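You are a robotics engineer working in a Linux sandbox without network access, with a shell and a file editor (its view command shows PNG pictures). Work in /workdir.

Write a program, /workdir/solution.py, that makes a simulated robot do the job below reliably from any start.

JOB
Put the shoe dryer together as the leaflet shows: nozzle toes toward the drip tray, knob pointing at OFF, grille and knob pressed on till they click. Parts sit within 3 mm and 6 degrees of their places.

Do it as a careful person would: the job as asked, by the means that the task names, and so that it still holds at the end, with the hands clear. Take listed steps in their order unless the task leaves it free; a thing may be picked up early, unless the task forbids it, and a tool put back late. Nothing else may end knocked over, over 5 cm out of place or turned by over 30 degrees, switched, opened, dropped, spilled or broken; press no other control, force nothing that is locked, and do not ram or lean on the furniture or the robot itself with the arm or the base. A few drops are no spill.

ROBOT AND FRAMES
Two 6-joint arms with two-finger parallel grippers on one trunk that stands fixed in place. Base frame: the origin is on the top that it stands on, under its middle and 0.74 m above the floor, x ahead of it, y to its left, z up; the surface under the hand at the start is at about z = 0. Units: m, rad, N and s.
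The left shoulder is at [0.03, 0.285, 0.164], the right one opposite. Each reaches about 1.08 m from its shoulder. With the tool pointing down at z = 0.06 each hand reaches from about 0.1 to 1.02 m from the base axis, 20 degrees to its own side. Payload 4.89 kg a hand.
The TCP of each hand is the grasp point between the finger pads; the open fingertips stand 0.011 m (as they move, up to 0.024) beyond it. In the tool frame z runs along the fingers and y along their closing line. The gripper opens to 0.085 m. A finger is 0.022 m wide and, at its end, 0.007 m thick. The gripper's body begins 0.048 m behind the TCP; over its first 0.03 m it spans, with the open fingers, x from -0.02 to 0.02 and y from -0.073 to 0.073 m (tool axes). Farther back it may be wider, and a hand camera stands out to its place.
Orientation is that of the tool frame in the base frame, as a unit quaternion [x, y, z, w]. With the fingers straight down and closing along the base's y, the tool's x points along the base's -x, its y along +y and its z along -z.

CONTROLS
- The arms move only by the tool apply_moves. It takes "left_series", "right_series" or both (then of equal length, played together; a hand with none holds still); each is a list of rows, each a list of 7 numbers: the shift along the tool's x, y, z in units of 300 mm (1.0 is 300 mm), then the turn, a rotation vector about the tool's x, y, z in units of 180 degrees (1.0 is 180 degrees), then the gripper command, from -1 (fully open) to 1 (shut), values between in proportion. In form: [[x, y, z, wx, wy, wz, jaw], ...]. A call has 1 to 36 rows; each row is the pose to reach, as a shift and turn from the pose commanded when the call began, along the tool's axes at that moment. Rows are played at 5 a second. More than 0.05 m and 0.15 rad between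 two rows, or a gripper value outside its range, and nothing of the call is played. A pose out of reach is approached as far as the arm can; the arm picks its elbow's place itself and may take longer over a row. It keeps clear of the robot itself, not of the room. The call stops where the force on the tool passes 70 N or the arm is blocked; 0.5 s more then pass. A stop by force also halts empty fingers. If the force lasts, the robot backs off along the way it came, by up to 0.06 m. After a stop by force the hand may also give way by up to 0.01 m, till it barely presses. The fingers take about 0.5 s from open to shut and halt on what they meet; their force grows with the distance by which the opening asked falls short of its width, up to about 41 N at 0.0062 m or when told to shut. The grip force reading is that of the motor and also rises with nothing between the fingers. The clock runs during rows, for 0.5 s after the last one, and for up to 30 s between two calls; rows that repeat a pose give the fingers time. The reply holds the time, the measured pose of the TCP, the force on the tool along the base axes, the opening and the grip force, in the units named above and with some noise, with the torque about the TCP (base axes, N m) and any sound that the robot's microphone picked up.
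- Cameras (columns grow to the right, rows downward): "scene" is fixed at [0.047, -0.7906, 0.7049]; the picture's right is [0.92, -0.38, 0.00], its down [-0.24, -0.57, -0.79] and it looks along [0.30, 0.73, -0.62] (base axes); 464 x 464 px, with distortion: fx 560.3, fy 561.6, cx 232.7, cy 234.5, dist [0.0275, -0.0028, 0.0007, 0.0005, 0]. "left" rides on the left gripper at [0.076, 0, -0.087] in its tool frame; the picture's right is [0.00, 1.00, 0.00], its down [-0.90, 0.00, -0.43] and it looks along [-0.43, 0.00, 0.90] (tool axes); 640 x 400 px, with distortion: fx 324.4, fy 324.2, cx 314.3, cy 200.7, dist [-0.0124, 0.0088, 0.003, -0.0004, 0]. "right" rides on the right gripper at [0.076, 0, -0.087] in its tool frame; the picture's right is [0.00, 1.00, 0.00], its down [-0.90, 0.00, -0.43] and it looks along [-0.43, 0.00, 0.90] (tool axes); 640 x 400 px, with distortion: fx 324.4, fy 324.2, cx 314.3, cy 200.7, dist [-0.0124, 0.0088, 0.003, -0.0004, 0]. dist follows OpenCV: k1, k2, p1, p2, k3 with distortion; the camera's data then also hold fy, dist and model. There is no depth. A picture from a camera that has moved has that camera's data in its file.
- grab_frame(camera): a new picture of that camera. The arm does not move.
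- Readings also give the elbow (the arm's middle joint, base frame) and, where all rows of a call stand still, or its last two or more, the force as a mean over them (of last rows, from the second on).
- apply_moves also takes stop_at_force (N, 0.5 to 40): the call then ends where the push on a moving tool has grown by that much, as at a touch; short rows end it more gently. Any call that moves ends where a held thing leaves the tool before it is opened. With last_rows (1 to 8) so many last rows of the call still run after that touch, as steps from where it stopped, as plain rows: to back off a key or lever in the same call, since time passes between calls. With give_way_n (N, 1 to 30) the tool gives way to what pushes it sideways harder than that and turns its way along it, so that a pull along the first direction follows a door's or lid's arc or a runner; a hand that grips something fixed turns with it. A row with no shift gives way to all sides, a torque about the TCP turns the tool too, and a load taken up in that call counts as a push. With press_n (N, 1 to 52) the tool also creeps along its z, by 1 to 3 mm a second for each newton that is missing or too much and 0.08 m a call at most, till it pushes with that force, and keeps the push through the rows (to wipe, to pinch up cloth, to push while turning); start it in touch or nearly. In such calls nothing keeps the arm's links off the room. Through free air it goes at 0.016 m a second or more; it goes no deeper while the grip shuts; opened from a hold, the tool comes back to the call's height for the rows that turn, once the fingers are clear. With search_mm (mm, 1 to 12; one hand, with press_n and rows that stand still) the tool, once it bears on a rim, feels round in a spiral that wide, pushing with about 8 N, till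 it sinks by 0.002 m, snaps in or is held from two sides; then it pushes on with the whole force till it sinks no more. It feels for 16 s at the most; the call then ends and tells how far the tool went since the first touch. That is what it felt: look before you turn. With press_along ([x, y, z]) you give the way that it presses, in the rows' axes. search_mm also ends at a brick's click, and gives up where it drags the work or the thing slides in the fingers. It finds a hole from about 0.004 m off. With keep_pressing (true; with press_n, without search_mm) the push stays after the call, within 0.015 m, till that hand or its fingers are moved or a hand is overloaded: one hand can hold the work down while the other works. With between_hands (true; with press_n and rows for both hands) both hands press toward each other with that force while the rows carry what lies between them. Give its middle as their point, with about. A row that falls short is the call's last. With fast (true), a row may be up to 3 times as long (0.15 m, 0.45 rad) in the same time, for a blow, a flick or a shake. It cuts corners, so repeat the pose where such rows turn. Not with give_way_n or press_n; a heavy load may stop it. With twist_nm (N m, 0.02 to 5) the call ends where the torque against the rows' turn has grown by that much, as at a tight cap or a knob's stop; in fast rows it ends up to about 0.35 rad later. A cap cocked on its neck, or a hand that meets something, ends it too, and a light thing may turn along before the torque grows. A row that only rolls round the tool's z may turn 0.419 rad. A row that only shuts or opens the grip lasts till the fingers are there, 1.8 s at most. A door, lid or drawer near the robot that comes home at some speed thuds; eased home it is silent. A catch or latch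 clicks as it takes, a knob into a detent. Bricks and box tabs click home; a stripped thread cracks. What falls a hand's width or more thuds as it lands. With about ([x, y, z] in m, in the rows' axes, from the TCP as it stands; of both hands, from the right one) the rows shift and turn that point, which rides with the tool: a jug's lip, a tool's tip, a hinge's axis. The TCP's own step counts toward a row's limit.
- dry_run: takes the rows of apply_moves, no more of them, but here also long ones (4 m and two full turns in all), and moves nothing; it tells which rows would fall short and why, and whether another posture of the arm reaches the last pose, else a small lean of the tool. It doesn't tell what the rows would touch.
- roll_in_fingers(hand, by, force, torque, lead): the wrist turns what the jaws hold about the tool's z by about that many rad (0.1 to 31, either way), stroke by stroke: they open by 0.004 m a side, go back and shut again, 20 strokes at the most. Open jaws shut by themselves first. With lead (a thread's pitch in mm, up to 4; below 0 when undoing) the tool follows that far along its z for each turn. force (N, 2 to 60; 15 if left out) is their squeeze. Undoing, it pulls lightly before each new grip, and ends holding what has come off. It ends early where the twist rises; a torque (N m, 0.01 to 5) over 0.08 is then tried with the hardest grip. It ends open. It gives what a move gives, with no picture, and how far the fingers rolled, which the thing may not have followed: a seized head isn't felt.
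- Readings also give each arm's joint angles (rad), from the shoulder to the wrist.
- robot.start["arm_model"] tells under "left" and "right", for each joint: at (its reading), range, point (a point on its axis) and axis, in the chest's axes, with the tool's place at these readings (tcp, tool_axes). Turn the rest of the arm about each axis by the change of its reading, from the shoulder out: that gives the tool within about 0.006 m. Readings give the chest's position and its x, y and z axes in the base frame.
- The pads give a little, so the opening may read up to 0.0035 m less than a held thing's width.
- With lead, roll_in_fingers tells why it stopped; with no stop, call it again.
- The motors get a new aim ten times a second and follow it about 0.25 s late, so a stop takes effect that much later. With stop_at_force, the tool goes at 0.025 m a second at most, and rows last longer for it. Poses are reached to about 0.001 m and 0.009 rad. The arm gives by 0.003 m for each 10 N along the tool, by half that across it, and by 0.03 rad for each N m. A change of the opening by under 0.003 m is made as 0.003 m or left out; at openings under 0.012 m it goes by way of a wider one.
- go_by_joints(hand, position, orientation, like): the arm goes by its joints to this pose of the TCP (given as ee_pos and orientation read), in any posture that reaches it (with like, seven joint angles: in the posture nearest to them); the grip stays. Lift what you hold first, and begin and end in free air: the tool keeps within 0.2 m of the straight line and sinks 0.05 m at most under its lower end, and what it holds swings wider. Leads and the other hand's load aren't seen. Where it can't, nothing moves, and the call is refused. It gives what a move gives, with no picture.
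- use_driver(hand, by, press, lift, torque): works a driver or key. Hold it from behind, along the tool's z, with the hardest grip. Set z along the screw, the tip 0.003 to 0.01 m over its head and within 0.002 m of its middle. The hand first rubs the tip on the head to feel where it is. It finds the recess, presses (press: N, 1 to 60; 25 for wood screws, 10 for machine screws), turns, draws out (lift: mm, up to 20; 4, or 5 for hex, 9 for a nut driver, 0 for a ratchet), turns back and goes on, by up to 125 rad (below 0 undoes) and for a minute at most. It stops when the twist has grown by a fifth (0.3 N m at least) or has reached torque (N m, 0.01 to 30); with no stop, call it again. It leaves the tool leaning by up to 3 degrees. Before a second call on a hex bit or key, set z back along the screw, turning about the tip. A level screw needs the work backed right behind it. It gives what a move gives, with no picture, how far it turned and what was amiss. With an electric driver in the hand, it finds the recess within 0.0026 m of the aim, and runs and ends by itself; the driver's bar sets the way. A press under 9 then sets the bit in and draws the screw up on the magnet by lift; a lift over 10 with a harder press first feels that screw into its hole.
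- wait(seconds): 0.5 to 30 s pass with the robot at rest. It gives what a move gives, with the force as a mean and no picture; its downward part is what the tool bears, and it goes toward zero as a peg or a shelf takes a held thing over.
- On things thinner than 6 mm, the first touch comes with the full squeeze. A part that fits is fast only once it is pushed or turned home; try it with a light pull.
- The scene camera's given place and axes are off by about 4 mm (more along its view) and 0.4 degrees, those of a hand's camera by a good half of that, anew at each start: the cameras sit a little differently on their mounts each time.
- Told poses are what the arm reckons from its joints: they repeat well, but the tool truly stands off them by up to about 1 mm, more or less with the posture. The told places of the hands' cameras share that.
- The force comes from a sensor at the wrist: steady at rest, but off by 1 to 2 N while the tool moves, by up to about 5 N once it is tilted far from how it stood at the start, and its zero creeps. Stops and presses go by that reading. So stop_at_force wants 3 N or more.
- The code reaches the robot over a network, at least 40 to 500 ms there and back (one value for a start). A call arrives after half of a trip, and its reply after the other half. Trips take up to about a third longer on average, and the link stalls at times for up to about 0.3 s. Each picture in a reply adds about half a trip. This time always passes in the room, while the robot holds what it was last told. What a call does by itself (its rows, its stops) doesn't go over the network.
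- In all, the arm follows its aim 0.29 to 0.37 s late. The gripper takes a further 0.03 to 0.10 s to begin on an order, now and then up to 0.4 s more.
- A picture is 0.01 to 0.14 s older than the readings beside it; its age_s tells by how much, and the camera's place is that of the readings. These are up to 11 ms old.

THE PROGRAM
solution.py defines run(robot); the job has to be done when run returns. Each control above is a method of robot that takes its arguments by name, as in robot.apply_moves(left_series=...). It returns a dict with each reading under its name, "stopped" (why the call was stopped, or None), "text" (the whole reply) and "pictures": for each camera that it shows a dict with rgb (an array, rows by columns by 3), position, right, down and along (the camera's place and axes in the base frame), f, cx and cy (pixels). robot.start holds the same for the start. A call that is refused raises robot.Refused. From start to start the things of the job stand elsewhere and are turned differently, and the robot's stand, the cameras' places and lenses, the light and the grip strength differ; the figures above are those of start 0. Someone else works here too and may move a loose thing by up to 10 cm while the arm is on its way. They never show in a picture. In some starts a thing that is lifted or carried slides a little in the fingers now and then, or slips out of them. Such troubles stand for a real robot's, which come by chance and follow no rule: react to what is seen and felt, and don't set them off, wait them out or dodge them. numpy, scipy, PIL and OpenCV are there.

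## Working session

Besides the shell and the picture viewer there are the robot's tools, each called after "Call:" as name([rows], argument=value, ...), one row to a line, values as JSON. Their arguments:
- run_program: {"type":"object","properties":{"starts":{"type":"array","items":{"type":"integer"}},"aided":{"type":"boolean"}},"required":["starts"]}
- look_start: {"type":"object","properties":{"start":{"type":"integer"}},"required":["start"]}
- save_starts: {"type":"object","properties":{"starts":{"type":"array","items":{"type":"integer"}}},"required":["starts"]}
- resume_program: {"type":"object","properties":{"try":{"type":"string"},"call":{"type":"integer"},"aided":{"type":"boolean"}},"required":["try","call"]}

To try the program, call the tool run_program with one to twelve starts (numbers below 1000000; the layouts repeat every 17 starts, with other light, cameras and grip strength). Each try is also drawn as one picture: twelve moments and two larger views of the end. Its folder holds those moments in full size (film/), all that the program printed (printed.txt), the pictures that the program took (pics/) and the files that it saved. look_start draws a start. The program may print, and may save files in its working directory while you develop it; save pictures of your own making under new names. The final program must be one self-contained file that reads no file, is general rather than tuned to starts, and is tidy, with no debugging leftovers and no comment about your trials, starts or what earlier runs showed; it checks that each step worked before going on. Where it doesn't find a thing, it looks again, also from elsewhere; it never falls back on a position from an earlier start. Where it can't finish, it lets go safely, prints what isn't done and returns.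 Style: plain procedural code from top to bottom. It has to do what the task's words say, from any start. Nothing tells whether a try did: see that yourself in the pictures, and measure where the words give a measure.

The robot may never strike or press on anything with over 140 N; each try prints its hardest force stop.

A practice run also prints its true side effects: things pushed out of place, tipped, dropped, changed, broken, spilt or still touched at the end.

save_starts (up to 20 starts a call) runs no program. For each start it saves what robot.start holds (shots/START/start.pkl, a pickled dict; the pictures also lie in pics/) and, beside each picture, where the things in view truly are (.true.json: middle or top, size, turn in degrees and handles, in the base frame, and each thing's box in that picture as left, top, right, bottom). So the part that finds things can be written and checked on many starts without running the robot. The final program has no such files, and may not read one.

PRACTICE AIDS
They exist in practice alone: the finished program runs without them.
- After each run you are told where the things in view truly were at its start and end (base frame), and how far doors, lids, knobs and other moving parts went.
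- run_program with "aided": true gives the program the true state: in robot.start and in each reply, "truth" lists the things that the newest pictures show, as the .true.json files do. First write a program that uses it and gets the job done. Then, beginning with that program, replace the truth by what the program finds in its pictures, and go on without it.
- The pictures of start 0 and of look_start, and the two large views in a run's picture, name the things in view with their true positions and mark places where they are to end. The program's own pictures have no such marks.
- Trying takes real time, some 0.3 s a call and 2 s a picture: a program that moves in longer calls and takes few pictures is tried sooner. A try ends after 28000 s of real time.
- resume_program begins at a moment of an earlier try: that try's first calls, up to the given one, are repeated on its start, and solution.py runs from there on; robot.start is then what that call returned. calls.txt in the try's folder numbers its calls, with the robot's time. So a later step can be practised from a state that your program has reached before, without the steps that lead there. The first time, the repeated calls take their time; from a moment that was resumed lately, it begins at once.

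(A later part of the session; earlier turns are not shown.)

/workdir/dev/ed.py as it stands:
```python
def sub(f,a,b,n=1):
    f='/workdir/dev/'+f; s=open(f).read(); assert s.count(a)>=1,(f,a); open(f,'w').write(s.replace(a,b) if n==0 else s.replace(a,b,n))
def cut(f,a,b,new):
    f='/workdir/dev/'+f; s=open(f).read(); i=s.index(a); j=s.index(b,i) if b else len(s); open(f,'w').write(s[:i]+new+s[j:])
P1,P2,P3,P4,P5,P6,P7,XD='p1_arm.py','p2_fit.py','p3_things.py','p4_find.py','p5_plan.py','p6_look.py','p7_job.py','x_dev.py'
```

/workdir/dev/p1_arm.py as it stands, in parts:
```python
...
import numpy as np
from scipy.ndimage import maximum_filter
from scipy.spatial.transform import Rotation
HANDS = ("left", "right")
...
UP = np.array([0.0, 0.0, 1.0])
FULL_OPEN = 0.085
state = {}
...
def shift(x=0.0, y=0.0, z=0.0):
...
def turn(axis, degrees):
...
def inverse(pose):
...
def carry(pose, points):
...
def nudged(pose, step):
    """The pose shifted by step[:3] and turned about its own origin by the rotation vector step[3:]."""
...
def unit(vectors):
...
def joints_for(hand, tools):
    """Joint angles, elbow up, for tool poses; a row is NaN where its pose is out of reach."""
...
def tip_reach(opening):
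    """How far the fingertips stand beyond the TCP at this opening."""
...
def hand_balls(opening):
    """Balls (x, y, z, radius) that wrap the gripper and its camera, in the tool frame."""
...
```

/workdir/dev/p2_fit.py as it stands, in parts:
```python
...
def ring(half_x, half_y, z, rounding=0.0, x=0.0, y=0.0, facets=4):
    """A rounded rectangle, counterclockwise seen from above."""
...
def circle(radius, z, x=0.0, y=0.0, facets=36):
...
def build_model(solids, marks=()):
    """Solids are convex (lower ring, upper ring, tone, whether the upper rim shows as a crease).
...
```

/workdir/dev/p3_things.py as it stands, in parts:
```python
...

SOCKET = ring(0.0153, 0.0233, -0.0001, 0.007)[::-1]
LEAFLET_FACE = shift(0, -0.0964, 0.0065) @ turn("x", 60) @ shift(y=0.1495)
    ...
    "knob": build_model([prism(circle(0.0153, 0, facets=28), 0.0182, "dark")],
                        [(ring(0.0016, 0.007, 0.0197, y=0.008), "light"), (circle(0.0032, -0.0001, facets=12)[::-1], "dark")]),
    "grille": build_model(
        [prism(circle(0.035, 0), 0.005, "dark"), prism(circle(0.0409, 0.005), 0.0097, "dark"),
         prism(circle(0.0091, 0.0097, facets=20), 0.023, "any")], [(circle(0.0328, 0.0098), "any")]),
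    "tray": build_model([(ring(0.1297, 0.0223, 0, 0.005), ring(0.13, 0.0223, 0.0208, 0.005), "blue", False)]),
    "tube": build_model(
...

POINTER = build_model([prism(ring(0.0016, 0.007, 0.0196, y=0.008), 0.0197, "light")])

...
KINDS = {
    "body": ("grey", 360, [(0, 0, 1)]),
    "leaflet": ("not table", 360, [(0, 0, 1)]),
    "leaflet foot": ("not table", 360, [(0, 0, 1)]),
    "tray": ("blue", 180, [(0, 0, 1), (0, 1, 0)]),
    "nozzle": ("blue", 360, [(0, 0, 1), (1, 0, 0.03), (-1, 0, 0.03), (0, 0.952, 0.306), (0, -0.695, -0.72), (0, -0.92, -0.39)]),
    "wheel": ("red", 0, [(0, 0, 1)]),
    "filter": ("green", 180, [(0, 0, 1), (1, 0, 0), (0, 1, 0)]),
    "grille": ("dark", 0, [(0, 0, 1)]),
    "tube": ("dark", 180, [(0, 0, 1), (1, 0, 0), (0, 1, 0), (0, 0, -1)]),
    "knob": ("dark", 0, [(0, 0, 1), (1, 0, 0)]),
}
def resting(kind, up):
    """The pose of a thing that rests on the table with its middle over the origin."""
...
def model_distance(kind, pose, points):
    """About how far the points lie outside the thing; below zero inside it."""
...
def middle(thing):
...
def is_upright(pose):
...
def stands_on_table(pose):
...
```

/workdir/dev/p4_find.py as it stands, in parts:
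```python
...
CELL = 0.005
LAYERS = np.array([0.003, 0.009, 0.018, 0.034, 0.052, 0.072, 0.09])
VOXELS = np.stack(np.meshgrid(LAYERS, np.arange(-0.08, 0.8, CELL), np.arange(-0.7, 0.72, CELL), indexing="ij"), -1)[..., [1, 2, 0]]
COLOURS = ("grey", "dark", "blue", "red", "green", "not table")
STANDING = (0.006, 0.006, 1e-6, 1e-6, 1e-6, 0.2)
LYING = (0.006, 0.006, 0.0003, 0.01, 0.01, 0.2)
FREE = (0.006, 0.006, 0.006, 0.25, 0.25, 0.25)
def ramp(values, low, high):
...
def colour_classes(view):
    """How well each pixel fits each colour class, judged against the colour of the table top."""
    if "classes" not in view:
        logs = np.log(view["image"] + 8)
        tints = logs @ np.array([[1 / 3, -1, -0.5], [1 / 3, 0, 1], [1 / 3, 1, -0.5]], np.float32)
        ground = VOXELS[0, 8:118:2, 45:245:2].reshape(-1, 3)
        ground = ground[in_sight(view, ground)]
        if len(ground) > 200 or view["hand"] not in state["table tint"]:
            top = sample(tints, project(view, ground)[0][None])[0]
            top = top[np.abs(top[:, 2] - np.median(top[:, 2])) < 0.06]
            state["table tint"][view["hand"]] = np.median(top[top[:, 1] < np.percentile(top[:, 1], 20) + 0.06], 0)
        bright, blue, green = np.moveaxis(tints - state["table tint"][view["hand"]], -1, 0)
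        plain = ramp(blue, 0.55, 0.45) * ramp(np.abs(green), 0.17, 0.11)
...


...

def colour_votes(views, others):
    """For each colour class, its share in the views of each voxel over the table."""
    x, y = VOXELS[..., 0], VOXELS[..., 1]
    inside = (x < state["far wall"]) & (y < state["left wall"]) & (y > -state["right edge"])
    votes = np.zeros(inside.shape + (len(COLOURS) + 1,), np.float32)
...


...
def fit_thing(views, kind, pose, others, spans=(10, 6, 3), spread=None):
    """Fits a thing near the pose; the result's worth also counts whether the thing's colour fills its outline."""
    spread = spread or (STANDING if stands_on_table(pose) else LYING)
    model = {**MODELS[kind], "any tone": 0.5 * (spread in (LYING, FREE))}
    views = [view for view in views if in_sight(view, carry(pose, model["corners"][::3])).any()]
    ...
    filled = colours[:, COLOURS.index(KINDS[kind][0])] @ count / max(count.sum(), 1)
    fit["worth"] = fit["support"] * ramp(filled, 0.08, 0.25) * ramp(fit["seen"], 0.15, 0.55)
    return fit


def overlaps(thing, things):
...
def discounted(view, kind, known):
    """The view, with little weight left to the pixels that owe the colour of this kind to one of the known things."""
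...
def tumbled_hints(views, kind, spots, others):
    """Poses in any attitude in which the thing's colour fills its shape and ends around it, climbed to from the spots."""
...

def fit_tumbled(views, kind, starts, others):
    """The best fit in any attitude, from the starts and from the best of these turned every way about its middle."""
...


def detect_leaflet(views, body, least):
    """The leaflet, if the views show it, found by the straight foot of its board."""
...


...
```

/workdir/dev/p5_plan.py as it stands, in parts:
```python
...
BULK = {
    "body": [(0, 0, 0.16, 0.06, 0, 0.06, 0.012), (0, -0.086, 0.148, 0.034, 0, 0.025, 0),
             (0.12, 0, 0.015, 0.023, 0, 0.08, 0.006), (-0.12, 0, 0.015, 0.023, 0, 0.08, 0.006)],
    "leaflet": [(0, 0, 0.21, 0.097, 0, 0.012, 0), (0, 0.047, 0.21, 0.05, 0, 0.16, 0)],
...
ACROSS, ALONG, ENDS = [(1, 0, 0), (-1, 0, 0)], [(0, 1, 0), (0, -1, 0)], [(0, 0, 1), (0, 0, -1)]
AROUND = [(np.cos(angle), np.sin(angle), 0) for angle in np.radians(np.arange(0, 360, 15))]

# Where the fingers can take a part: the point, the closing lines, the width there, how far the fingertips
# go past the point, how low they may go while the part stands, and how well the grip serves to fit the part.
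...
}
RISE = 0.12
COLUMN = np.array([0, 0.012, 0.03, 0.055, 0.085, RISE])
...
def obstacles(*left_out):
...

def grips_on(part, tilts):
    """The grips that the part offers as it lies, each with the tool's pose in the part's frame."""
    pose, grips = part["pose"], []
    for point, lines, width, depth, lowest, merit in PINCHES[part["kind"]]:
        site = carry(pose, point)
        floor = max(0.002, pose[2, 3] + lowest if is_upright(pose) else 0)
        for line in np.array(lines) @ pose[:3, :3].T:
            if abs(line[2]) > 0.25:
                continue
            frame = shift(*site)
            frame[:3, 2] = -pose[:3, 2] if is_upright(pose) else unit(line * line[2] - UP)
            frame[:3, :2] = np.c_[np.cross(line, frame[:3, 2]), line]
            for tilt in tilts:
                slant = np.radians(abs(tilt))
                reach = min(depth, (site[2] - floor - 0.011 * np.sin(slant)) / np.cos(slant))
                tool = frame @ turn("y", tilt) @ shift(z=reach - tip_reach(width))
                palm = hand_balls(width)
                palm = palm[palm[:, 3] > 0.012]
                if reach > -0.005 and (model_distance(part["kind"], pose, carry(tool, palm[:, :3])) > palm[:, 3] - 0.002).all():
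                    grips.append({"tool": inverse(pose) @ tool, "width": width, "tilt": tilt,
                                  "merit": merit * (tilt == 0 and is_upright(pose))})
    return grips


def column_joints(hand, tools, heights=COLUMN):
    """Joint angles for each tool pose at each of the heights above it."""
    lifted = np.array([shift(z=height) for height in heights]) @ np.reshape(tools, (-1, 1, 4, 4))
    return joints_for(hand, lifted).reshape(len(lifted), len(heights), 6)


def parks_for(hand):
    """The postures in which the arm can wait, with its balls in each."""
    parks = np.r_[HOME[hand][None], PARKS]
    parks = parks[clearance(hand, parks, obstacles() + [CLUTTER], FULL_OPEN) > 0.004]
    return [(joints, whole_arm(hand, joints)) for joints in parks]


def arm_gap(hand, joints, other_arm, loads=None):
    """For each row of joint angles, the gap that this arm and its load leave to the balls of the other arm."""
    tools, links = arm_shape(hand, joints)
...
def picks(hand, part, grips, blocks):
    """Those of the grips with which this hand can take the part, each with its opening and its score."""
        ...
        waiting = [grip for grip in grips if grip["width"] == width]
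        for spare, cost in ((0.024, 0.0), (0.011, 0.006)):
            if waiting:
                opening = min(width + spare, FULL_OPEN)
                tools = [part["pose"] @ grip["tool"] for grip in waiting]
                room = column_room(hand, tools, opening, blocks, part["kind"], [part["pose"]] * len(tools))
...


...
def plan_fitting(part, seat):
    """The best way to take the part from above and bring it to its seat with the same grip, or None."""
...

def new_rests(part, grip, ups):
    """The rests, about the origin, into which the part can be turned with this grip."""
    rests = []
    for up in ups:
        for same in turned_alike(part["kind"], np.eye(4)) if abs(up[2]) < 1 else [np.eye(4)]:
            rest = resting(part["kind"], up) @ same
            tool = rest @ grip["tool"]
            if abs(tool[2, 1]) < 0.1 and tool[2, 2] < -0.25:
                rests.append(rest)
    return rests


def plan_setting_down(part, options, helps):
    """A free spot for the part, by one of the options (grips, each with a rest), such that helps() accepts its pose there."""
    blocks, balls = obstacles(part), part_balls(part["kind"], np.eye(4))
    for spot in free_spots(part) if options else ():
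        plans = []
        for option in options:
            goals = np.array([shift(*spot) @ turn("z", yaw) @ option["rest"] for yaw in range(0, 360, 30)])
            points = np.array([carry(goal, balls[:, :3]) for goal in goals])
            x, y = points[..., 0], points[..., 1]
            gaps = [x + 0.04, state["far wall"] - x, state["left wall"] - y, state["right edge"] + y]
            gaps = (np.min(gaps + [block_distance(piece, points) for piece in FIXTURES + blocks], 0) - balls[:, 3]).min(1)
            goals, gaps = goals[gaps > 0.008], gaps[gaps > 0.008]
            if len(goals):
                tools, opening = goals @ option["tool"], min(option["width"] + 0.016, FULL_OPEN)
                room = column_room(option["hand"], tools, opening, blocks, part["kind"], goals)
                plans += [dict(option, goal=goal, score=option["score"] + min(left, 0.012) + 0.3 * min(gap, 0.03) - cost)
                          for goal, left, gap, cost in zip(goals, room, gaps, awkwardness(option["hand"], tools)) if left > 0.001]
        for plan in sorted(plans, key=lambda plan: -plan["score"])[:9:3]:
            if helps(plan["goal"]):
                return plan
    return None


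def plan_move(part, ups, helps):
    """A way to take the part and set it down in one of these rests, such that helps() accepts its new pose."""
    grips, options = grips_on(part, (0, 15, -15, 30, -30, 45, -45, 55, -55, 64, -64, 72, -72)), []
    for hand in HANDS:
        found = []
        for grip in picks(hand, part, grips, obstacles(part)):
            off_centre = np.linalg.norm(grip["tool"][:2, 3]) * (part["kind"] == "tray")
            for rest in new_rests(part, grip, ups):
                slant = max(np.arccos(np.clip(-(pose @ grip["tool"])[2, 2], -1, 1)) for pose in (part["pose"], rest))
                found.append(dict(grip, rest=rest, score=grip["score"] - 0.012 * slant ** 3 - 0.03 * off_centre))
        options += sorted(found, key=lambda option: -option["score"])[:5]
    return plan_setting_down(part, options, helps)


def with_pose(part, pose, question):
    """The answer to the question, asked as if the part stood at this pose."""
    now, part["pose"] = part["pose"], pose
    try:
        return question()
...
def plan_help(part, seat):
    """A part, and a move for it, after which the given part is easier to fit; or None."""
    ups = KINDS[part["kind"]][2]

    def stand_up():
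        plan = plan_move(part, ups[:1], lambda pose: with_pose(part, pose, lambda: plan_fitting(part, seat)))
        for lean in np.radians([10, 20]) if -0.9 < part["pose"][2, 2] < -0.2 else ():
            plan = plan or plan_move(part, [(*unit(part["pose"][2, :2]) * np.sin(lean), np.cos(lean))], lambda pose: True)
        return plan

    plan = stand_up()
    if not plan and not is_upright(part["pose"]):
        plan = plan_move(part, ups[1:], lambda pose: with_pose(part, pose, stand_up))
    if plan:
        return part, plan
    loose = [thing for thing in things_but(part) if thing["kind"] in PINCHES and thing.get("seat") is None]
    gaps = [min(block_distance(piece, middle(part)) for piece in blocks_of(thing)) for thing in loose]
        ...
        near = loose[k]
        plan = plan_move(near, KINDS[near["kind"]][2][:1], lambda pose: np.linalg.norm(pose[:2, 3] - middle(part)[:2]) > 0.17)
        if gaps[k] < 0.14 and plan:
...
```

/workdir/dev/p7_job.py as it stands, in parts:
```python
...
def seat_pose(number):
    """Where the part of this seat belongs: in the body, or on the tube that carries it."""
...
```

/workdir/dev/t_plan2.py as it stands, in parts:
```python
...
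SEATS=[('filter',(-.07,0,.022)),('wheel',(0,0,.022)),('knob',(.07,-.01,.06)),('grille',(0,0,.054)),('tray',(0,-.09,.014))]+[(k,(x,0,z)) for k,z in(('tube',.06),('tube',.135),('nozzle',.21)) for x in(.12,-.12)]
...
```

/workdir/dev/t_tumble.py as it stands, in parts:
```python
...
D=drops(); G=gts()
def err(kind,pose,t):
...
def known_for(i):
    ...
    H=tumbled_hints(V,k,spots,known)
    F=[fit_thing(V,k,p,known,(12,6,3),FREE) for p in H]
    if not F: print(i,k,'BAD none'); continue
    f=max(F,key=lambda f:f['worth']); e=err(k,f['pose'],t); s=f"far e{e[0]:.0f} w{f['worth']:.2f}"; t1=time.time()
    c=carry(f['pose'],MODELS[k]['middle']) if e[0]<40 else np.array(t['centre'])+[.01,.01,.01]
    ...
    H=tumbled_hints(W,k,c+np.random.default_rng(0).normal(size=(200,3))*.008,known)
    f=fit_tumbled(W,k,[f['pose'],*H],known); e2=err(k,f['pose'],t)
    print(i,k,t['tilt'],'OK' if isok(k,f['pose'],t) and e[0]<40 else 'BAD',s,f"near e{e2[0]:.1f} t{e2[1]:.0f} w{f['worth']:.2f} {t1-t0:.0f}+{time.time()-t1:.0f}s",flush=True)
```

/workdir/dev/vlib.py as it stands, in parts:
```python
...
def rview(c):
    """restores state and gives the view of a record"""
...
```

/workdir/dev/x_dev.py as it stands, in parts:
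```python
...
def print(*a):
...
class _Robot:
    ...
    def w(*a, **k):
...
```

View /workdir/pics/a.png

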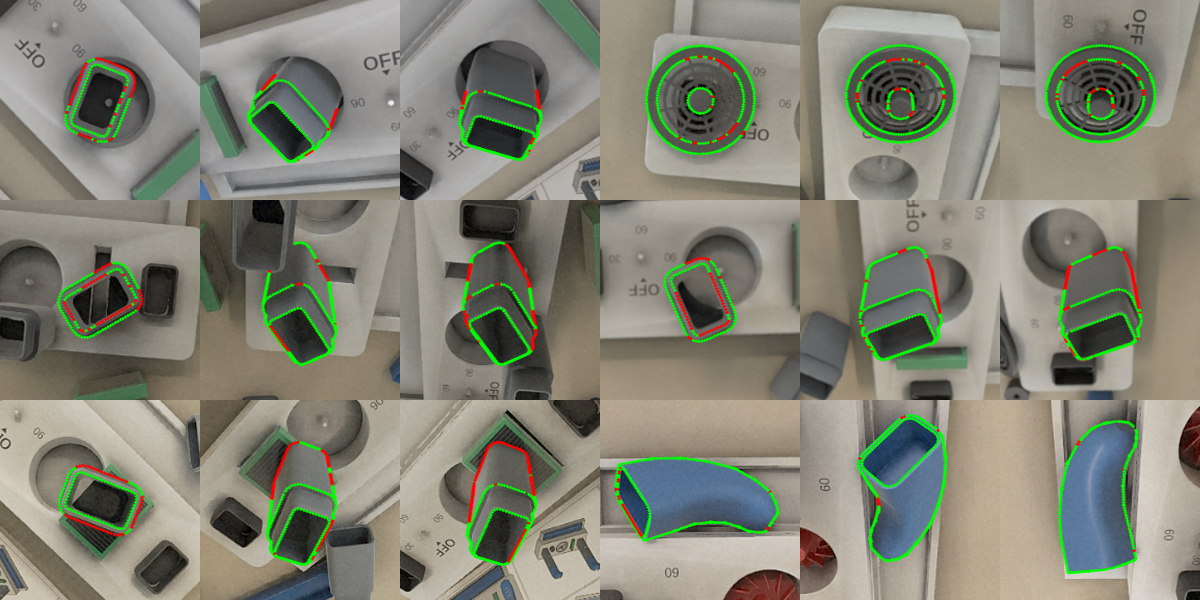

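```bash
cd /workdir; export OMP_NUM_THREADS=1 OPENBLAS_NUM_THREADS=1; cat > dev/e.py <<'E'
exec(open('/workdir/dev/ed.py').read())
sub(P3,'''    "tray": build_model([(ring(0.1297, 0.0223, 0, 0.005), ring(0.13, 0.0223, 0.0208, 0.005), "blue", False)]),''','''    "tray": build_model(TRAY_SOLIDS),''')
sub(P3,'''SOCKET =''','''TRAY_SOLIDS = [(ring(0.1297, 0.0223, 0, 0.005), ring(0.13, 0.0223, 0.0208, 0.005), "blue", False)]
SOCKET =''')
sub(P3,'''[(circle(0.0328, 0.0098), "any")]),''','''[(circle(0.0328, 0.0098), "any"), (circle(0.0328, -0.0001)[::-1], "any")]),''')
sub(P3,'''POINTER =''','''# A part that has tumbled may lie against any background, and the tray's open top has to be told from its bottom.
TUMBLED_MODELS = {kind: {**model, "any tone": 0.5} for kind, model in dict(
    MODELS, tray=build_model(TRAY_SOLIDS, [(ring(0.1278, 0.0201, 0.0209, 0.003), "any")])).items()}

POINTER =''')
sub(P4,'''    model = {**MODELS[kind], "any tone": 0.5 * (spread in (LYING, FREE))}''','''    model = (TUMBLED_MODELS if spread in (LYING, FREE) else MODELS)[kind]''')
E
python3 dev/e.py; cat > dev/t2.py <<'E'
exec(open('/workdir/dev/t_tumble.py').read().split("if __name__")[0])
for i,d in enumerate(D):
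    k=d['kind']
    if k not in('tray','grille','wheel','knob'): continue
    N=[rview(r) for r in (d['near']+d['far'])[:3]]; known=known_for(i); s=''
    c=shift(*MODELS[k]['middle'])
    for flips in ([np.eye(4)],[shift(z=z)@turn('x',180) for z in (0,-.005,-.01,.005)]):
        f=max((fit_thing(N,k,G[i]@c@w@inverse(c),known,(12,6,3),FREE) for w in flips),key=lambda f:f['worth']); n=sum(len(e['good']) for e in f['each'] if e)
        s+=f" | sup {f['support']:.2f} n {n} ev {n*(2*f['support']-1):.0f} e {np.round(err(k,f['pose'],d['truth']),0)}"
    print(i,k,d['truth']['tilt'],s)
E
python3 dev/t2.py
```

```text
12 knob 180  | sup 0.85 n 215 ev 151 e [  2. 177.] | sup 0.73 n 257 ev 117 e [2. 6.]
13 grille 0  | sup 0.86 n 805 ev 581 e [1. 1.] | sup 0.72 n 672 ev 292 e [  9. 178.]
14 tray 0  | sup 0.87 n 1187 ev 887 e [1. 1.] | sup 0.97 n 618 ev 578 e [  2. 178.]
15 tray 17  | sup 0.76 n 1183 ev 623 e [ 1. 16.] | sup 0.88 n 607 ev 467 e [  1. 163.]
23 knob 0  | sup 0.93 n 178 ev 154 e [2. 3.] | sup 0.84 n 162 ev 110 e [  2. 177.]
24 grille 0  | sup 0.88 n 845 ev 649 e [1. 0.] | sup 0.71 n 706 ev 296 e [  9. 180.]
25 tray 0  | sup 0.85 n 1191 ev 823 e [1. 1.] | sup 0.92 n 612 ev 514 e [  2. 176.]
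26 tray 0  | sup 0.85 n 1165 ev 819 e [1. 1.] | sup 0.93 n 593 ev 509 e [  3. 176.]
33 wheel 0  | sup 0.00 n 0 ev -0 e [0. 0.] | sup 0.00 n 0 ev -0 e [  0. 180.]
34 knob 180  | sup 0.88 n 216 ev 162 e [  2. 179.] | sup 0.72 n 239 ev 107 e [2. 3.]
35 grille 169  | sup 0.90 n 738 ev 592 e [  1. 169.] | sup 0.79 n 881 ev 507 e [10. 14.]
36 tray 180  | sup 0.99 n 586 ev 578 e [  2. 180.] | sup 0.68 n 1152 ev 422 e [2. 0.]
54 wheel 45  | sup 0.87 n 430 ev 320 e [ 1. 45.] | sup 0.50 n 339 ev -1 e [ 11. 131.]
55 knob 0  | sup 0.94 n 238 ev 208 e [2. 1.] | sup 0.89 n 215 ev 167 e [  2. 179.]
56 knob 0  | sup 0.96 n 238 ev 218 e [1. 1.] | sup 0.90 n 215 ev 171 e [  2. 179.]
57 grille 16  | sup 0.87 n 814 ev 606 e [ 1. 16.] | sup 0.68 n 661 ev 241 e [ 10. 163.]
81 wheel 23  | sup 0.96 n 511 ev 467 e [ 1. 23.] | sup 0.95 n 296 ev 266 e [ 24. 158.]
82 knob 0  | sup 0.95 n 238 ev 214 e [2. 1.] | sup 0.87 n 215 ev 161 e [  3. 179.]
83 knob 0  | sup 0.98 n 239 ev 229 e [2. 4.] | sup 0.87 n 236 ev 176 e [  2. 176.]
84 knob 180  | sup 0.86 n 218 ev 158 e [  1. 178.] | sup 0.74 n 242 ev 114 e [1. 2.]
85 grille 48  | sup 0.90 n 795 ev 635 e [ 0. 49.] | sup 0.72 n 717 ev 319 e [  9. 132.]
86 tray 0  | sup 0.89 n 1023 ev 805 e [2. 1.] | sup 0.96 n 516 ev 470 e [  0. 180.]
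87 tray 3  | sup 0.84 n 1052 ev 712 e [1. 3.] | sup 0.83 n 544 ev 356 e [  2. 174.]
94 knob 0  | sup 0.97 n 255 ev 239 e [2. 4.] | sup 0.89 n 214 ev 168 e [  3. 178.]
95 knob 0  | sup 0.99 n 140 ev 136 e [1. 3.] | sup 0.88 n 144 ev 110 e [  1. 177.]
96 tray 0  | sup 0.89 n 1134 ev 882 e [2. 3.] | sup 0.96 n 578 ev 530 e [  4. 179.]
97 tray 0  | sup 0.86 n 1153 ev 835 e [2. 1.] | sup 0.84 n 586 ev 402 e [  1. 175.]
98 tray 0  | sup 0.92 n 1138 ev 960 e [2. 0.] | sup 0.96 n 574 ev 528 e [  1. 179.]
```

```bash
cd /workdir; export OMP_NUM_THREADS=1 OPENBLAS_NUM_THREADS=1; cat > dev/e.py <<'E'
exec(open('/workdir/dev/ed.py').read())
sub(P4,'''    fit["worth"] = fit["support"] * ramp(filled, 0.08, 0.25) * ramp(fit["seen"], 0.15, 0.55)
''','''    fit["worth"] = fit["support"] * ramp(filled, 0.08, 0.25) * ramp(fit["seen"], 0.15, 0.55)
    fit["worth"] *= ramp(carry(fit["pose"], model["corners"])[:, 2].min(), -0.02, -0.006)
    fit["evidence"] = (2 * fit["worth"] - 1) * sum(len(found["good"]) for found in fit["each"] if found)
''')
cut(P4,'def fit_tumbled(','def detect_leaflet(','''def fit_tumbled(views, kind, starts, others, patience):
    """The best fit in any attitude: from the starts, then from the better fits turned over, laid to rest or jogged."""
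    centre, random = shift(*MODELS[kind]["middle"]), np.random.default_rng(0)
    fits = [fit_thing(views, kind, start, others, (12, 6, 3), FREE) for start in starts]
    for attempt in range(patience):
        fits.sort(key=lambda fit: -fit["evidence"] if fit["worth"] > 0.7 else -fit["worth"])
        if attempt > 60 and fits[0]["worth"] > 0.82:
            break
        pose = fits[int(random.exponential(2 + attempt / 40)) % len(fits)]["pose"] @ centre
        if attempt % 3 == 0:
            pose = pose @ turn("xy"[attempt % 2], random.choice([0, 45, -45, 90, -90, 180, 180])) @ turn("z", 45 * random.integers(8))
        elif attempt % 3 == 1:
            ups = KINDS[kind][2]
            pose[:3, :3] = (turn("z", random.uniform(0, 360)) @ resting(kind, ups[random.integers(2 * len(ups)) % len(ups) * (attempt % 2)]))[:3, :3]
        jog = random.normal(size=6) * [0.004, 0.004, 0.009, 0.2, 0.2, 0.2] * (0.3, 0.3, 1.5)[attempt % 3] ** np.array([0, 0, 0, 1, 1, 1])
        fits.append(fit_thing(views, kind, nudged(pose, jog) @ inverse(centre), others, (20, 12, 6, 3), FREE))
    return fits[0]


''')
sub(P3,'circle(0.0032, -0.0001, facets=12)','circle(0.0044, -0.0001, facets=12)')
sub(P3,'"knob": ("dark", 0, [(0, 0, 1), (1, 0, 0)]),','"knob": ("dark", 0, [(0, 0, 1), (1, 0, 0), (0, 0, -1)]),')
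sub('t_tumble.py',"f=fit_tumbled(W,k,[f['pose'],*H],known)","f=fit_tumbled(W,k,[f['pose'],*H],known,500)")
sub('t_tumble.py',"f=max(F,key=lambda f:f['worth']); e=","f=fit_tumbled(V,k,H,known,150); e=")
sub('t_tumble.py',"    F=[fit_thing(V,k,p,known,(12,6,3),FREE) for p in H]\n    if not F:","    if not len(H):")
E
python3 dev/e.py; (timeout 1500 python3 dev/t_tumble.py 0 > /tmp/a.txt 2>&1 & timeout 1500 python3 dev/t_tumble.py 1 > /tmp/b.txt 2>&1; wait) > /dev/null 2>&1; cat /tmp/a.txt /tmp/b.txt | grep -c OK;  cat /tmp/a.txt /tmp/b.txt | sort -n | grep -v OK; grep -h OK /tmp/[ab].txt | awk '{print $7,$11}' | sort | head -8 | tr '\n' ';'; grep -h OK /tmp/[ab].txt | awk '{print $11}' | sort | head -8 | tr '\n' ';'; grep -h knob /tmp/[ab].txt
```

```text
Still running in the background as job /tmp/bash_jobs.1000/41807ef28f26 (pid 7581).
```

```bash
cat /tmp/bash_jobs.1000/41807ef28f26/stdout
```

```text
98
16 tube 0 BAD far e249 w0.70 near e0.6 t0 w0.93 6+6s
33 wheel 0 BAD far e17 w0.72 near e14.5 t168 w0.70 7+13s
34 knob 180 BAD far e3 w1.00 near e2.3 t173 w0.88 4+3s
61 nozzle 0 BAD far e100 w0.91 near e101.4 t88 w0.84 4+10s
65 nozzle 136 BAD far e71 w0.85 near e1.2 t137 w0.93 4+4s
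93 filter 90 BAD far e52 w0.71 near e0.9 t90 w0.97 8+6s
104 nozzle 68 BAD far e111 w0.94 near e1.2 t69 w0.94 8+6s
w0.71 w0.93;w0.76 w0.95;w0.76 w0.99;w0.77 w0.93;w0.78 w1.00;w0.80 w0.84;w0.80 w0.85;w0.81 w0.89;w0.77;w0.77;w0.82;w0.84;w0.84;w0.85;w0.85;w0.86;12 knob 180 OK far e3 w0.99 near e1.7 t174 w0.90 3+3s
34 knob 180 BAD far e3 w1.00 near e2.3 t173 w0.88 4+3s
56 knob 0 OK far e2 w1.00 near e1.4 t1 w0.97 7+5s
82 knob 0 OK far e1 w0.97 near e1.6 t1 w0.98 4+3s
84 knob 180 OK far e2 w0.99 near e1.4 t173 w0.85 3+3s
94 knob 0 OK far e3 w1.00 near e1.8 t3 w0.98 3+3s
23 knob 0 OK far e2 w0.98 near e1.9 t5 w0.95 4+5s
55 knob 0 OK far e1 w0.99 near e1.6 t4 w0.93 6+5s
83 knob 0 OK far e2 w0.99 near e1.7 t3 w0.98 4+3s
95 knob 0 OK far e1 w0.98 near e0.9 t5 w0.99 9+9s
```

```bash
cd /workdir; export OMP_NUM_THREADS=1 OPENBLAS_NUM_THREADS=1; cat > dev/e.py <<'E'
exec(open('/workdir/dev/ed.py').read())
sub(P1,'from scipy.ndimage import maximum_filter','from scipy.ndimage import gaussian_filter, maximum_filter')
# ---- finder
cut(P4,'def fit_tumbled(','def detect_leaflet(','''def fit_tumbled(views, kind, starts, others, patience):
    """The best fit in any attitude: from the starts, then from the better fits turned over, laid to rest or jogged."""
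    centre, ups, random = shift(*MODELS[kind]["middle"]), KINDS[kind][2], np.random.default_rng(0)
    fits = [fit_thing(views, kind, start, others, (12, 6, 3), FREE) for start in starts]
    for attempt in range(patience):
        fits.sort(key=lambda fit: -fit["evidence"] if fit["worth"] > 0.7 else -fit["worth"])
        if attempt > 60 and fits[0]["worth"] > 0.82:
            break
        pose = fits[int(random.exponential(2 + attempt / 40)) % len(fits)]["pose"] @ centre
        jog = random.normal(size=6) * [0.004, 0.004, 0.009, 0.06, 0.06, 0.06]
        if attempt % 3 == 0:
            pose = pose @ turn("xy"[attempt % 2], random.choice([0, 45, -45, 90, -90, 180, 180])) @ turn("z", 45 * random.integers(8))
        elif attempt % 3 == 1:
            up = ups[random.integers(len(ups)) if attempt % 2 else 0]
            pose[:3, :3] = (turn("z", random.uniform(0, 360)) @ resting(kind, up))[:3, :3]
        else:
            jog[3:] *= 5
        fits.append(fit_thing(views, kind, nudged(pose, jog) @ inverse(centre), others, (20, 12, 6, 3), FREE))
    return fits[0]


def levelled(kind, pose):
    """The pose made level about the thing's middle, either way up, and set on the table if it is close to it."""
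    centre = shift(*MODELS[kind]["middle"])
    lean = Rotation.align_vectors([UP * np.sign(pose[2, 2])], [pose[:3, 2]])[0].as_rotvec()
    pose = nudged(pose @ centre, np.r_[0, 0, 0, lean]) @ inverse(centre)
    low = carry(pose, MODELS[kind]["corners"])[:, 2].min()
    return shift(z=-low * (low < 0.006)) @ pose


def detect_closely(views, kind, near, known):
    """The part that close views show near the given pose, whichever way it lies."""
    views = [discounted(view, kind, known) for view in views]
    centre = shift(*MODELS[kind]["middle"])
    spots = (near @ centre)[:3, 3] + np.random.default_rng(0).normal(size=(200, 3)) * 0.01
    fit = fit_tumbled(views, kind, [near, *tumbled_hints(views, kind, spots, known)], known, 500)
    pose = fit["pose"]
    if kind == "filter" and pose[2, 2] < 0:
        pose = pose @ centre @ turn("y", 180) @ inverse(centre)
    if abs(pose[2, 2]) > (0.96 if kind == "knob" else 0.998):
        pose = fit_thing(views, kind, levelled(kind, pose), known, (4, 3), STANDING)["pose"]
    return {"kind": kind, "pose": pose, "worth": fit["worth"]}


def detect_roughly(views, kind, known, barren):
    """The likeliest pose of a part that may lie any way and anywhere, except at the barren places; or None."""
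    views = [discounted(view, kind, known) for view in views]
    votes = colour_votes(views, known, 0.06)[KINDS[kind][0]]
    blobs = gaussian_filter(votes, (0.6, 1.6, 1.6)) - 0.7 * gaussian_filter(votes, (0, 6, 6))
    for place in barren:
        blobs[np.linalg.norm(VOXELS[..., :2] - place[:2], axis=-1) < 0.04] = 0
    hints = tumbled_hints(views, kind, VOXELS.reshape(-1, 3)[np.argsort(-blobs.ravel())[:1500]], known)
    hints = [pose for pose in hints if all(np.linalg.norm(carry(pose, MODELS[kind]["middle"]) - place) > 0.03 for place in barren)]
    fit = hints and fit_tumbled(views, kind, hints, known, 150)
    return fit["pose"] if fit and fit["worth"] > 0.45 else None


''')
sub(P4,'''def colour_votes(views, others):
    """For each colour class, its share in the views of each voxel over the table."""
    x, y = VOXELS[..., 0], VOXELS[..., 1]
    inside = (x < state["far wall"]) & (y < state["left wall"]) & (y > -state["right edge"])''','''def colour_votes(views, others, beyond=0.0):
    """For each colour class, its share in the views of each voxel over the table, or so far beyond its free edge."""
    x, y = VOXELS[..., 0], VOXELS[..., 1]
    inside = (x < state["far wall"]) & (y < state["left wall"]) & (y > -state["right edge"] - beyond)''')
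sub(P4,'np.arange(-0.7, 0.72, CELL)','np.arange(-0.72, 0.72, CELL)')
sub(P4,'VOXELS[0, 8:118:2, 45:245:2]','VOXELS[0, 8:118:2, 49:249:2]')
# ---- planner
sub(P5,'''    "body": [(0, 0, 0.16, 0.06, 0, 0.06, 0.012), (0, -0.086, 0.148, 0.034, 0, 0.025, 0),
             (0.12, 0, 0.015, 0.023, 0, 0.08, 0.006), (-0.12, 0, 0.015, 0.023, 0, 0.08, 0.006)],''',
'''    "body": [(0, 0, 0.16, 0.06, 0, 0.06, 0.012), (0, -0.086, 0.148, 0.034, 0, 0.014, 0), (0.07, -0.01, 0.003, 0.003, 0, 0.07, 0.003)]
    + [(0, y, 0.148, 0.003, 0, 0.025, 0) for y in (-0.117, -0.063)] + [(x, -0.09, 0.008, 0.03, 0, 0.025, 0) for x in (0.14, -0.14)]
    + [(x, 0, 0.015, 0.023, 0, 0.08, 0.006) for x in (0.12, -0.12)],''')
cut(P5,'# Where the fingers can take a part','RISE = 0.12','''# Where the fingers can take a part: the point, the closing lines, the width there, how far the fingertips go
# past the point, how low in the part's frame they may go (if it sets a limit), and how well the grip serves to fit it.
PINCHES = {
    "filter": [((0, 0, 0.048), ACROSS, 0.014, 0.007, 0, 1), ((0, 0, 0.034), ALONG, 0.0695, 0.005, 0, 0),
               ((0, 0, 0.027), ENDS, 0.0535, 0.005, 0, 0)] + [((0, y, 0.04), ACROSS, 0.014, 0.006, 0, 0) for y in (0, 0.022, -0.022)],
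    "wheel": [((0, 0, 0.022), AROUND, 0.016, 0.006, 0.015, 1), ((0, 0, 0.003), AROUND, 0.064, 0.008, 0, 0)],
    "knob": [((0, 0, 0.011), AROUND, 0.031, 0.007, 0, 1), ((0, 0, 0.009), AROUND, 0.031, 0.002, 0, 0)],
    "grille": [((0, 0, 0.019), AROUND, 0.018, 0.005, 0.012, 1), ((0, 0, 0.0075), AROUND, 0.082, 0.007, 0, 0)],
    "tray": [((x, y, 0.018), [(0, way, 0)], 0.003, 0.0055, 0.005, float(x != 0))
             for x, way in ((0.05, -1), (-0.05, 1), (0, 1), (0, -1)) for y in (0.021, -0.021)]
    + [((x, 0, 0.012), ALONG, 0.045, 0.006, 0, 0) for x in (0.11, 0.05, 0, -0.05, -0.11)]
    + [((x, 0.015 * side, 0.01), ENDS, 0.021, 0.004, 0, 0) for x in (0.05, -0.05) for side in (1, -1)],
    "tube": [((0, 0, 0.062), ACROSS, 0.036, 0.012, 0, 1), ((0, 0, 0.062), ALONG, 0.052, 0.012, 0, 0.5)]
    + [((0, y, z), ACROSS, 0.036, depth, 0, 0) for z in (0.045, 0.018) for y, depth in ((0, 0.008), (0.012, 0.003), (-0.012, 0.003))]
    + [((0, 0, z), ALONG, 0.052, depth, 0, 0) for z in (0.045, 0.018) for depth in (0.008, 0.0)],
    "nozzle": [((0, -0.011, 0.064), ACROSS[:1], 0.041, 0.015, 0, 1), ((0, -0.011, 0.064), ACROSS[1:], 0.041, 0.015, 0, 0.1),
               ((0, -0.003, 0.042), ACROSS, 0.039, 0.006, 0, 0), ((0, 0, 0.014), ACROSS, 0.036, 0.004, 0, 0),
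               ((0, 0, 0.02), ALONG, 0.052, 0.005, 0, 0), ((0, 0, 0.014), ALONG, 0.052, 0.0, 0, 0)],
}

# The greatest lean, in degrees, at which a part that is let go on the table falls upright.
LEANS = {"filter": 0, "wheel": 60, "knob": 30, "grille": 60, "tray": 45, "tube": 15, "nozzle": 20}
''')
cut(P5,'def grips_on(','def parks_for(','''def grips_on(part, tilts):
    """The grips that the part offers as it lies, each with the tool's pose in the part's frame."""
    pose, grips = part["pose"], []
    for point, lines, width, depth, lowest, merit in PINCHES[part["kind"]]:
        site, balls = carry(pose, point), hand_balls(min(width + 0.011, FULL_OPEN))
        balls = balls[balls[:, 3] > (0.012 if lowest else 0)]
        floors = [(UP, site[2] - 0.002)] + [(pose[:3, 2], point[2] - lowest)] * (lowest > 0)
        for line in np.array(lines) @ pose[:3, :3].T:
            if abs(line[2]) > (0.3 if lines is AROUND else 0.72):
                continue
            frame = shift(*site)
            frame[:3, 2] = -pose[:3, 2] if is_upright(pose) else unit(line * line[2] - UP)
            frame[:3, :2] = np.c_[np.cross(line, frame[:3, 2]), line]
            for tilt in tilts:
                tool, reach = frame @ turn("y", tilt), depth
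                for normal, height in floors:
                    x, y, z = normal @ tool[:3, :3]
                    reach = min(reach, (height - 0.011 * abs(x) - (width / 2 + 0.016) * abs(y)) / -z if z < -0.2 else -1)
                tool = tool @ shift(z=reach - tip_reach(width))
                if reach > -0.005 and (model_distance(part["kind"], pose, carry(tool, balls[:, :3])) > balls[:, 3] - 0.002).all():
                    grips.append({"tool": inverse(pose) @ tool, "width": width, "tilt": tilt,
                                  "merit": merit * (tilt == 0 and is_upright(pose))})
    return grips


def above(tools, height):
    """Tool poses so far back along their way down, whose last stretch leans sideways as the fingers do."""
    tools = np.array(tools)
    tools[..., :3, 3] += height * UP - np.clip(height, 0, 0.03) * tools[..., :3, 1] * tools[..., 2:3, 1]
    return tools


def column_joints(hand, tools, heights=COLUMN):
    """Joint angles for each tool pose at each of the heights above it."""
    lifted = np.stack([above(np.reshape(tools, (-1, 4, 4)), height) for height in heights], 1)
    return joints_for(hand, lifted).reshape(len(lifted), len(heights), 6)


''')
sub(P5,'''        for spare, cost in ((0.024, 0.0), (0.011, 0.006)):
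            if waiting:
                opening = min(width + spare, FULL_OPEN)
''','''        for spare in (0.024, 0.011):
            if waiting:
                opening = min(width + spare, FULL_OPEN)
                cost = 0.45 * (width + 0.024 - opening)
''')
cut(P5,'def new_rests(','def plan_setting_down(','''def new_rests(part, grip, ups):
    """The rests, about the origin, into which the part can be turned with this grip."""
    kind, rests = part["kind"], []
    aside = unit(np.cross(grip["tool"][:3, 1], UP))
    for up in ups:
        if not KINDS[kind][1]:
            up = (*aside[:2] * np.hypot(*up[:2]), up[2])
        for same in [up, (-up[0], -up[1], up[2])] if KINDS[kind][1] < 360 and abs(up[2]) < 1 else [up]:
            rest = resting(kind, same)
            tool = rest @ grip["tool"]
            if abs(tool[2, 1]) < 0.1 and tool[2, 2] < -0.25:
                rests.append(rest)
    return rests


def stand_ups(part, grip):
    """The rests in which this grip can leave the part upright, or leaning so that it falls upright."""
    back = -unit(grip["tool"][:2, 2])
    leans = [np.radians(lean) for lean in (0, 8, 15, 20, 30, 45, 60) if lean <= LEANS[part["kind"]]]
    if part["pose"][2, 2] > 0.5 or abs(grip["tool"][2, 1]) > 0.1:
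        leans = leans[:1]
    return [rest for lean in leans for rest in new_rests(part, grip, [(*back * np.sin(lean), np.cos(lean))])]


def landed(kind, pose):
    """Where a part comes to rest that is let go on the table at this pose."""
    if pose[2, 2] < np.cos(np.radians(LEANS[kind] + 1)):
        return pose
    corners = carry(pose, MODELS[kind]["corners"])
    pivot = shift(*corners[corners[:, 2] < corners[:, 2].min() + 0.0005].mean(0))
    fall = nudged(np.eye(4), np.r_[0, 0, 0, Rotation.align_vectors([UP], [pose[:3, 2]])[0].as_rotvec()])
    pose = pivot @ fall @ inverse(pivot) @ pose
    return shift(z=-pose[2, 3]) @ pose


''')
sub(P5,'if helps(plan["goal"]):','if helps(landed(part["kind"], plan["goal"])):')
cut(P5,'def plan_move(','def with_pose(','''def plan_move(part, ups, helps):
    """A way to take the part and set it down in one of these rests (if none, upright), such that helps() accepts its new pose."""
    grips, options = grips_on(part, (0, 15, -15, 30, -30, 45, -45, 55, -55, 64, -64, 72, -72)), []
    for hand in HANDS:
        found = []
        for grip in picks(hand, part, grips, obstacles(part)):
            off_centre = np.linalg.norm((grip["tool"][:3, 3] - MODELS[part["kind"]]["middle"])[:2])
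            for rest in new_rests(part, grip, ups) if ups else stand_ups(part, grip):
                slant = max(np.arccos(np.clip(-(pose @ grip["tool"])[2, 2], -1, 1)) for pose in (part["pose"], rest))
                lean = 0 if ups else np.degrees(np.arccos(min(rest[2, 2], 1))) / (LEANS[part["kind"]] + 1)
                cost = (0.012 * slant ** 3 + 0.012 * lean ** 2 + 0.03 * off_centre + 0.1 * grip["width"]
                        + 0.02 * abs((part["pose"] @ grip["tool"])[2, 1]))
                found.append(dict(grip, rest=rest, score=grip["score"] - cost))
        options += sorted(found, key=lambda option: -option["score"])[:8]
    return plan_setting_down(part, options, helps)


''')
cut(P5,'''    ups = KINDS[part["kind"]][2]

    def stand_up():''','''    if plan:
        return part, plan
    loose''','''    def stand_up():
        return plan_move(part, (), lambda pose: with_pose(part, pose, lambda: plan_fitting(part, seat)))

    plan, ups = stand_up(), KINDS[part["kind"]][2][1:]
    if not plan and ups and not stands_on_table(part["pose"]):
        plan = (plan_move(part, ups, lambda pose: with_pose(part, pose, stand_up))
                or plan_move(part, ups, lambda pose: np.linalg.norm(pose[:2, 3] - part["pose"][:2, 3]) > 0.1))
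''')
sub(P5,'plan_move(near, KINDS[near["kind"]][2][:1], lambda','plan_move(near, (), lambda')
sub(P5,'''        plan = plan_move(near, (), lambda pose: np.linalg.norm(pose[:2, 3] - middle(part)[:2]) > 0.17)
        if gaps[k] < 0.14 and plan:''','''        plan = gaps[k] < 0.14 and plan_move(near, (), lambda pose: np.linalg.norm(pose[:2, 3] - middle(part)[:2]) > 0.17)
        if plan:''')
sub(P3,'''    "wheel": ("red", 0, [(0, 0, 1)]),''','''    "wheel": ("red", 0, [(0, 0, 1), (0.6, 0, -0.8)]),''')
sub(P3,'''    "grille": ("dark", 0, [(0, 0, 1)]),''','''    "grille": ("dark", 0, [(0, 0, 1), (0.39, 0, -0.92)]),''')
sub(P3,'''[(0, 0, 1), (0, 1, 0)]),
    "nozzle"''','''[(0, 0, 1), (0, 1, 0), (0, 0, -1)]),
    "nozzle"''')
E
python3 dev/e.py; cat > dev/t_dplan.py <<'E'
exec(open('/workdir/dev/t_tumble.py').read().split("if __name__")[0])
def chain(p,seat,most=5):
    out=[]
    for it in range(most):
        if plan_fitting(p,seat): return out+['FIT']
        h=plan_help(p,seat)
        if not h: return out+['STUCK']
        q,pl=h; T=q['pose']@pl['tool']
        out.append(f"[{'' if q is p else q['kind']+' '}{pl['hand'][0]} w{pl['width']*1000:.0f} o{pl['opening']*1000:.0f} t{pl['tilt']} side{np.degrees(np.arcsin(T[2,1])):.0f} ->{np.degrees(np.arccos(np.clip(pl['goal'][2,2],-1,1))):.0f}]"); q['pose']=landed(q['kind'],pl['goal'])
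    return out+['LOOP']
if __name__=='__main__':
  for i in [int(a) for a in sys.argv[2:]] or range(int(sys.argv[1]),len(D),2):
    d=D[i]; k=d['kind']; rview(d['far'][0]); t0=time.time()
    state['unknown']=[]; pose=G[i]; c=shift(*MODELS[k]['middle'])
    if k=='filter' and pose[2,2]<0: pose=pose@c@turn('y',180)@inverse(c)
    if abs(pose[2,2])>(.96 if k=='knob' else .998): pose=levelled(k,pose)
    p={'kind':k,'pose':pose}; state['things'].append(p)
    n=[j for j,s in enumerate(SEATS) if s[0]==k][0]
    print(i,k,d['truth']['tilt'],' '.join(chain(p,seat_pose(n))),f'{time.time()-t0:.0f}s',flush=True)
E
python3 dev/t_plan2.py 0 1 2 3 4 5 6 7 8 > /tmp/a.txt 2>&1 & python3 dev/t_plan2.py 9 10 11 12 13 14 15 16 > /tmp/b.txt 2>&1; wait; cat /tmp/a.txt /tmp/b.txt | sed 's/ [a-z][a-z]:[lr][0-9]*//g' | cut -c1-300
```

```text
0 [move tube [0.07 0.12] r tilt15 w0.036 ->[0.12 0.11] 0.7s] 1.9s
1 [move knob [ 0.2  -0.38] r tilt30 w0.031 ->[ 0.39 -0.45] 0.7s] 2.2s
2n [move knob [ 0.21 -0.42] l tilt-15 w0.031 ->[ 0.45 -0.4 ] 0.5s]w [move tube [0.15 0.32] r tilt-15 w0.036 ->[0.3 0.2] 0.5s] 2.0s
3 [move wheel [ 0.08 -0.28] r tilt30 w0.016 ->[ 0.54 -0.37] 0.6s] [move knob [ 0.18 -0.37] r tilt45 w0.031 ->[ 0.36 -0.55] 0.5s] 2.4s
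4 [move filter [0.18 0.38] r tilt-15 w0.014 ->[0.54 0.32] 0.5s] [move grille [ 0.23 -0.42] r tilt30 w0.018 ->[ 0.36 -0.55] 0.7s] 2.8s
5ww 1.7s
6 [move wheel [ 0.04 -0.28] r tilt30 w0.016 ->[ 0.45 -0.4 ] 0.7s] 2.1s
7 [move knob [ 0.24 -0.51] r tilt15 w0.031 ->[ 0.36 -0.55] 0.6s] [move grille [ 0.2  -0.41] r tilt30 w0.018 ->[ 0.45 -0.55] 0.6s] 2.6s
8 1.4s
9 [move filter [0.02 0.2 ] r tilt-15 w0.014 ->[0.36 0.51] 0.5s]w 1.9s
10w 1.2s
11 [move wheel [ 0.16 -0.51] r tilt-30 w0.016 ->[ 0.36 -0.55] 0.5s] 1.7s
12 [move filter [0.14 0.22] r tilt15 w0.0535 ->[ 0.35 -0.19] 1.1s] [move filter [ 0.35 -0.19] r tilt-30 w0.0695 ->[ 0.36 -0.16] 0.2s] 2.7s
13w 1.6s
14 [move knob [ 0.26 -0.46] r tilt15 w0.031 ->[ 0.39 -0.46] 0.8s] 2.3s
15 1.6s
16 [move tube [0.03 0.16] r tilt15 w0.036 ->[0.15 0.09] 0.8s] 2.0s
```

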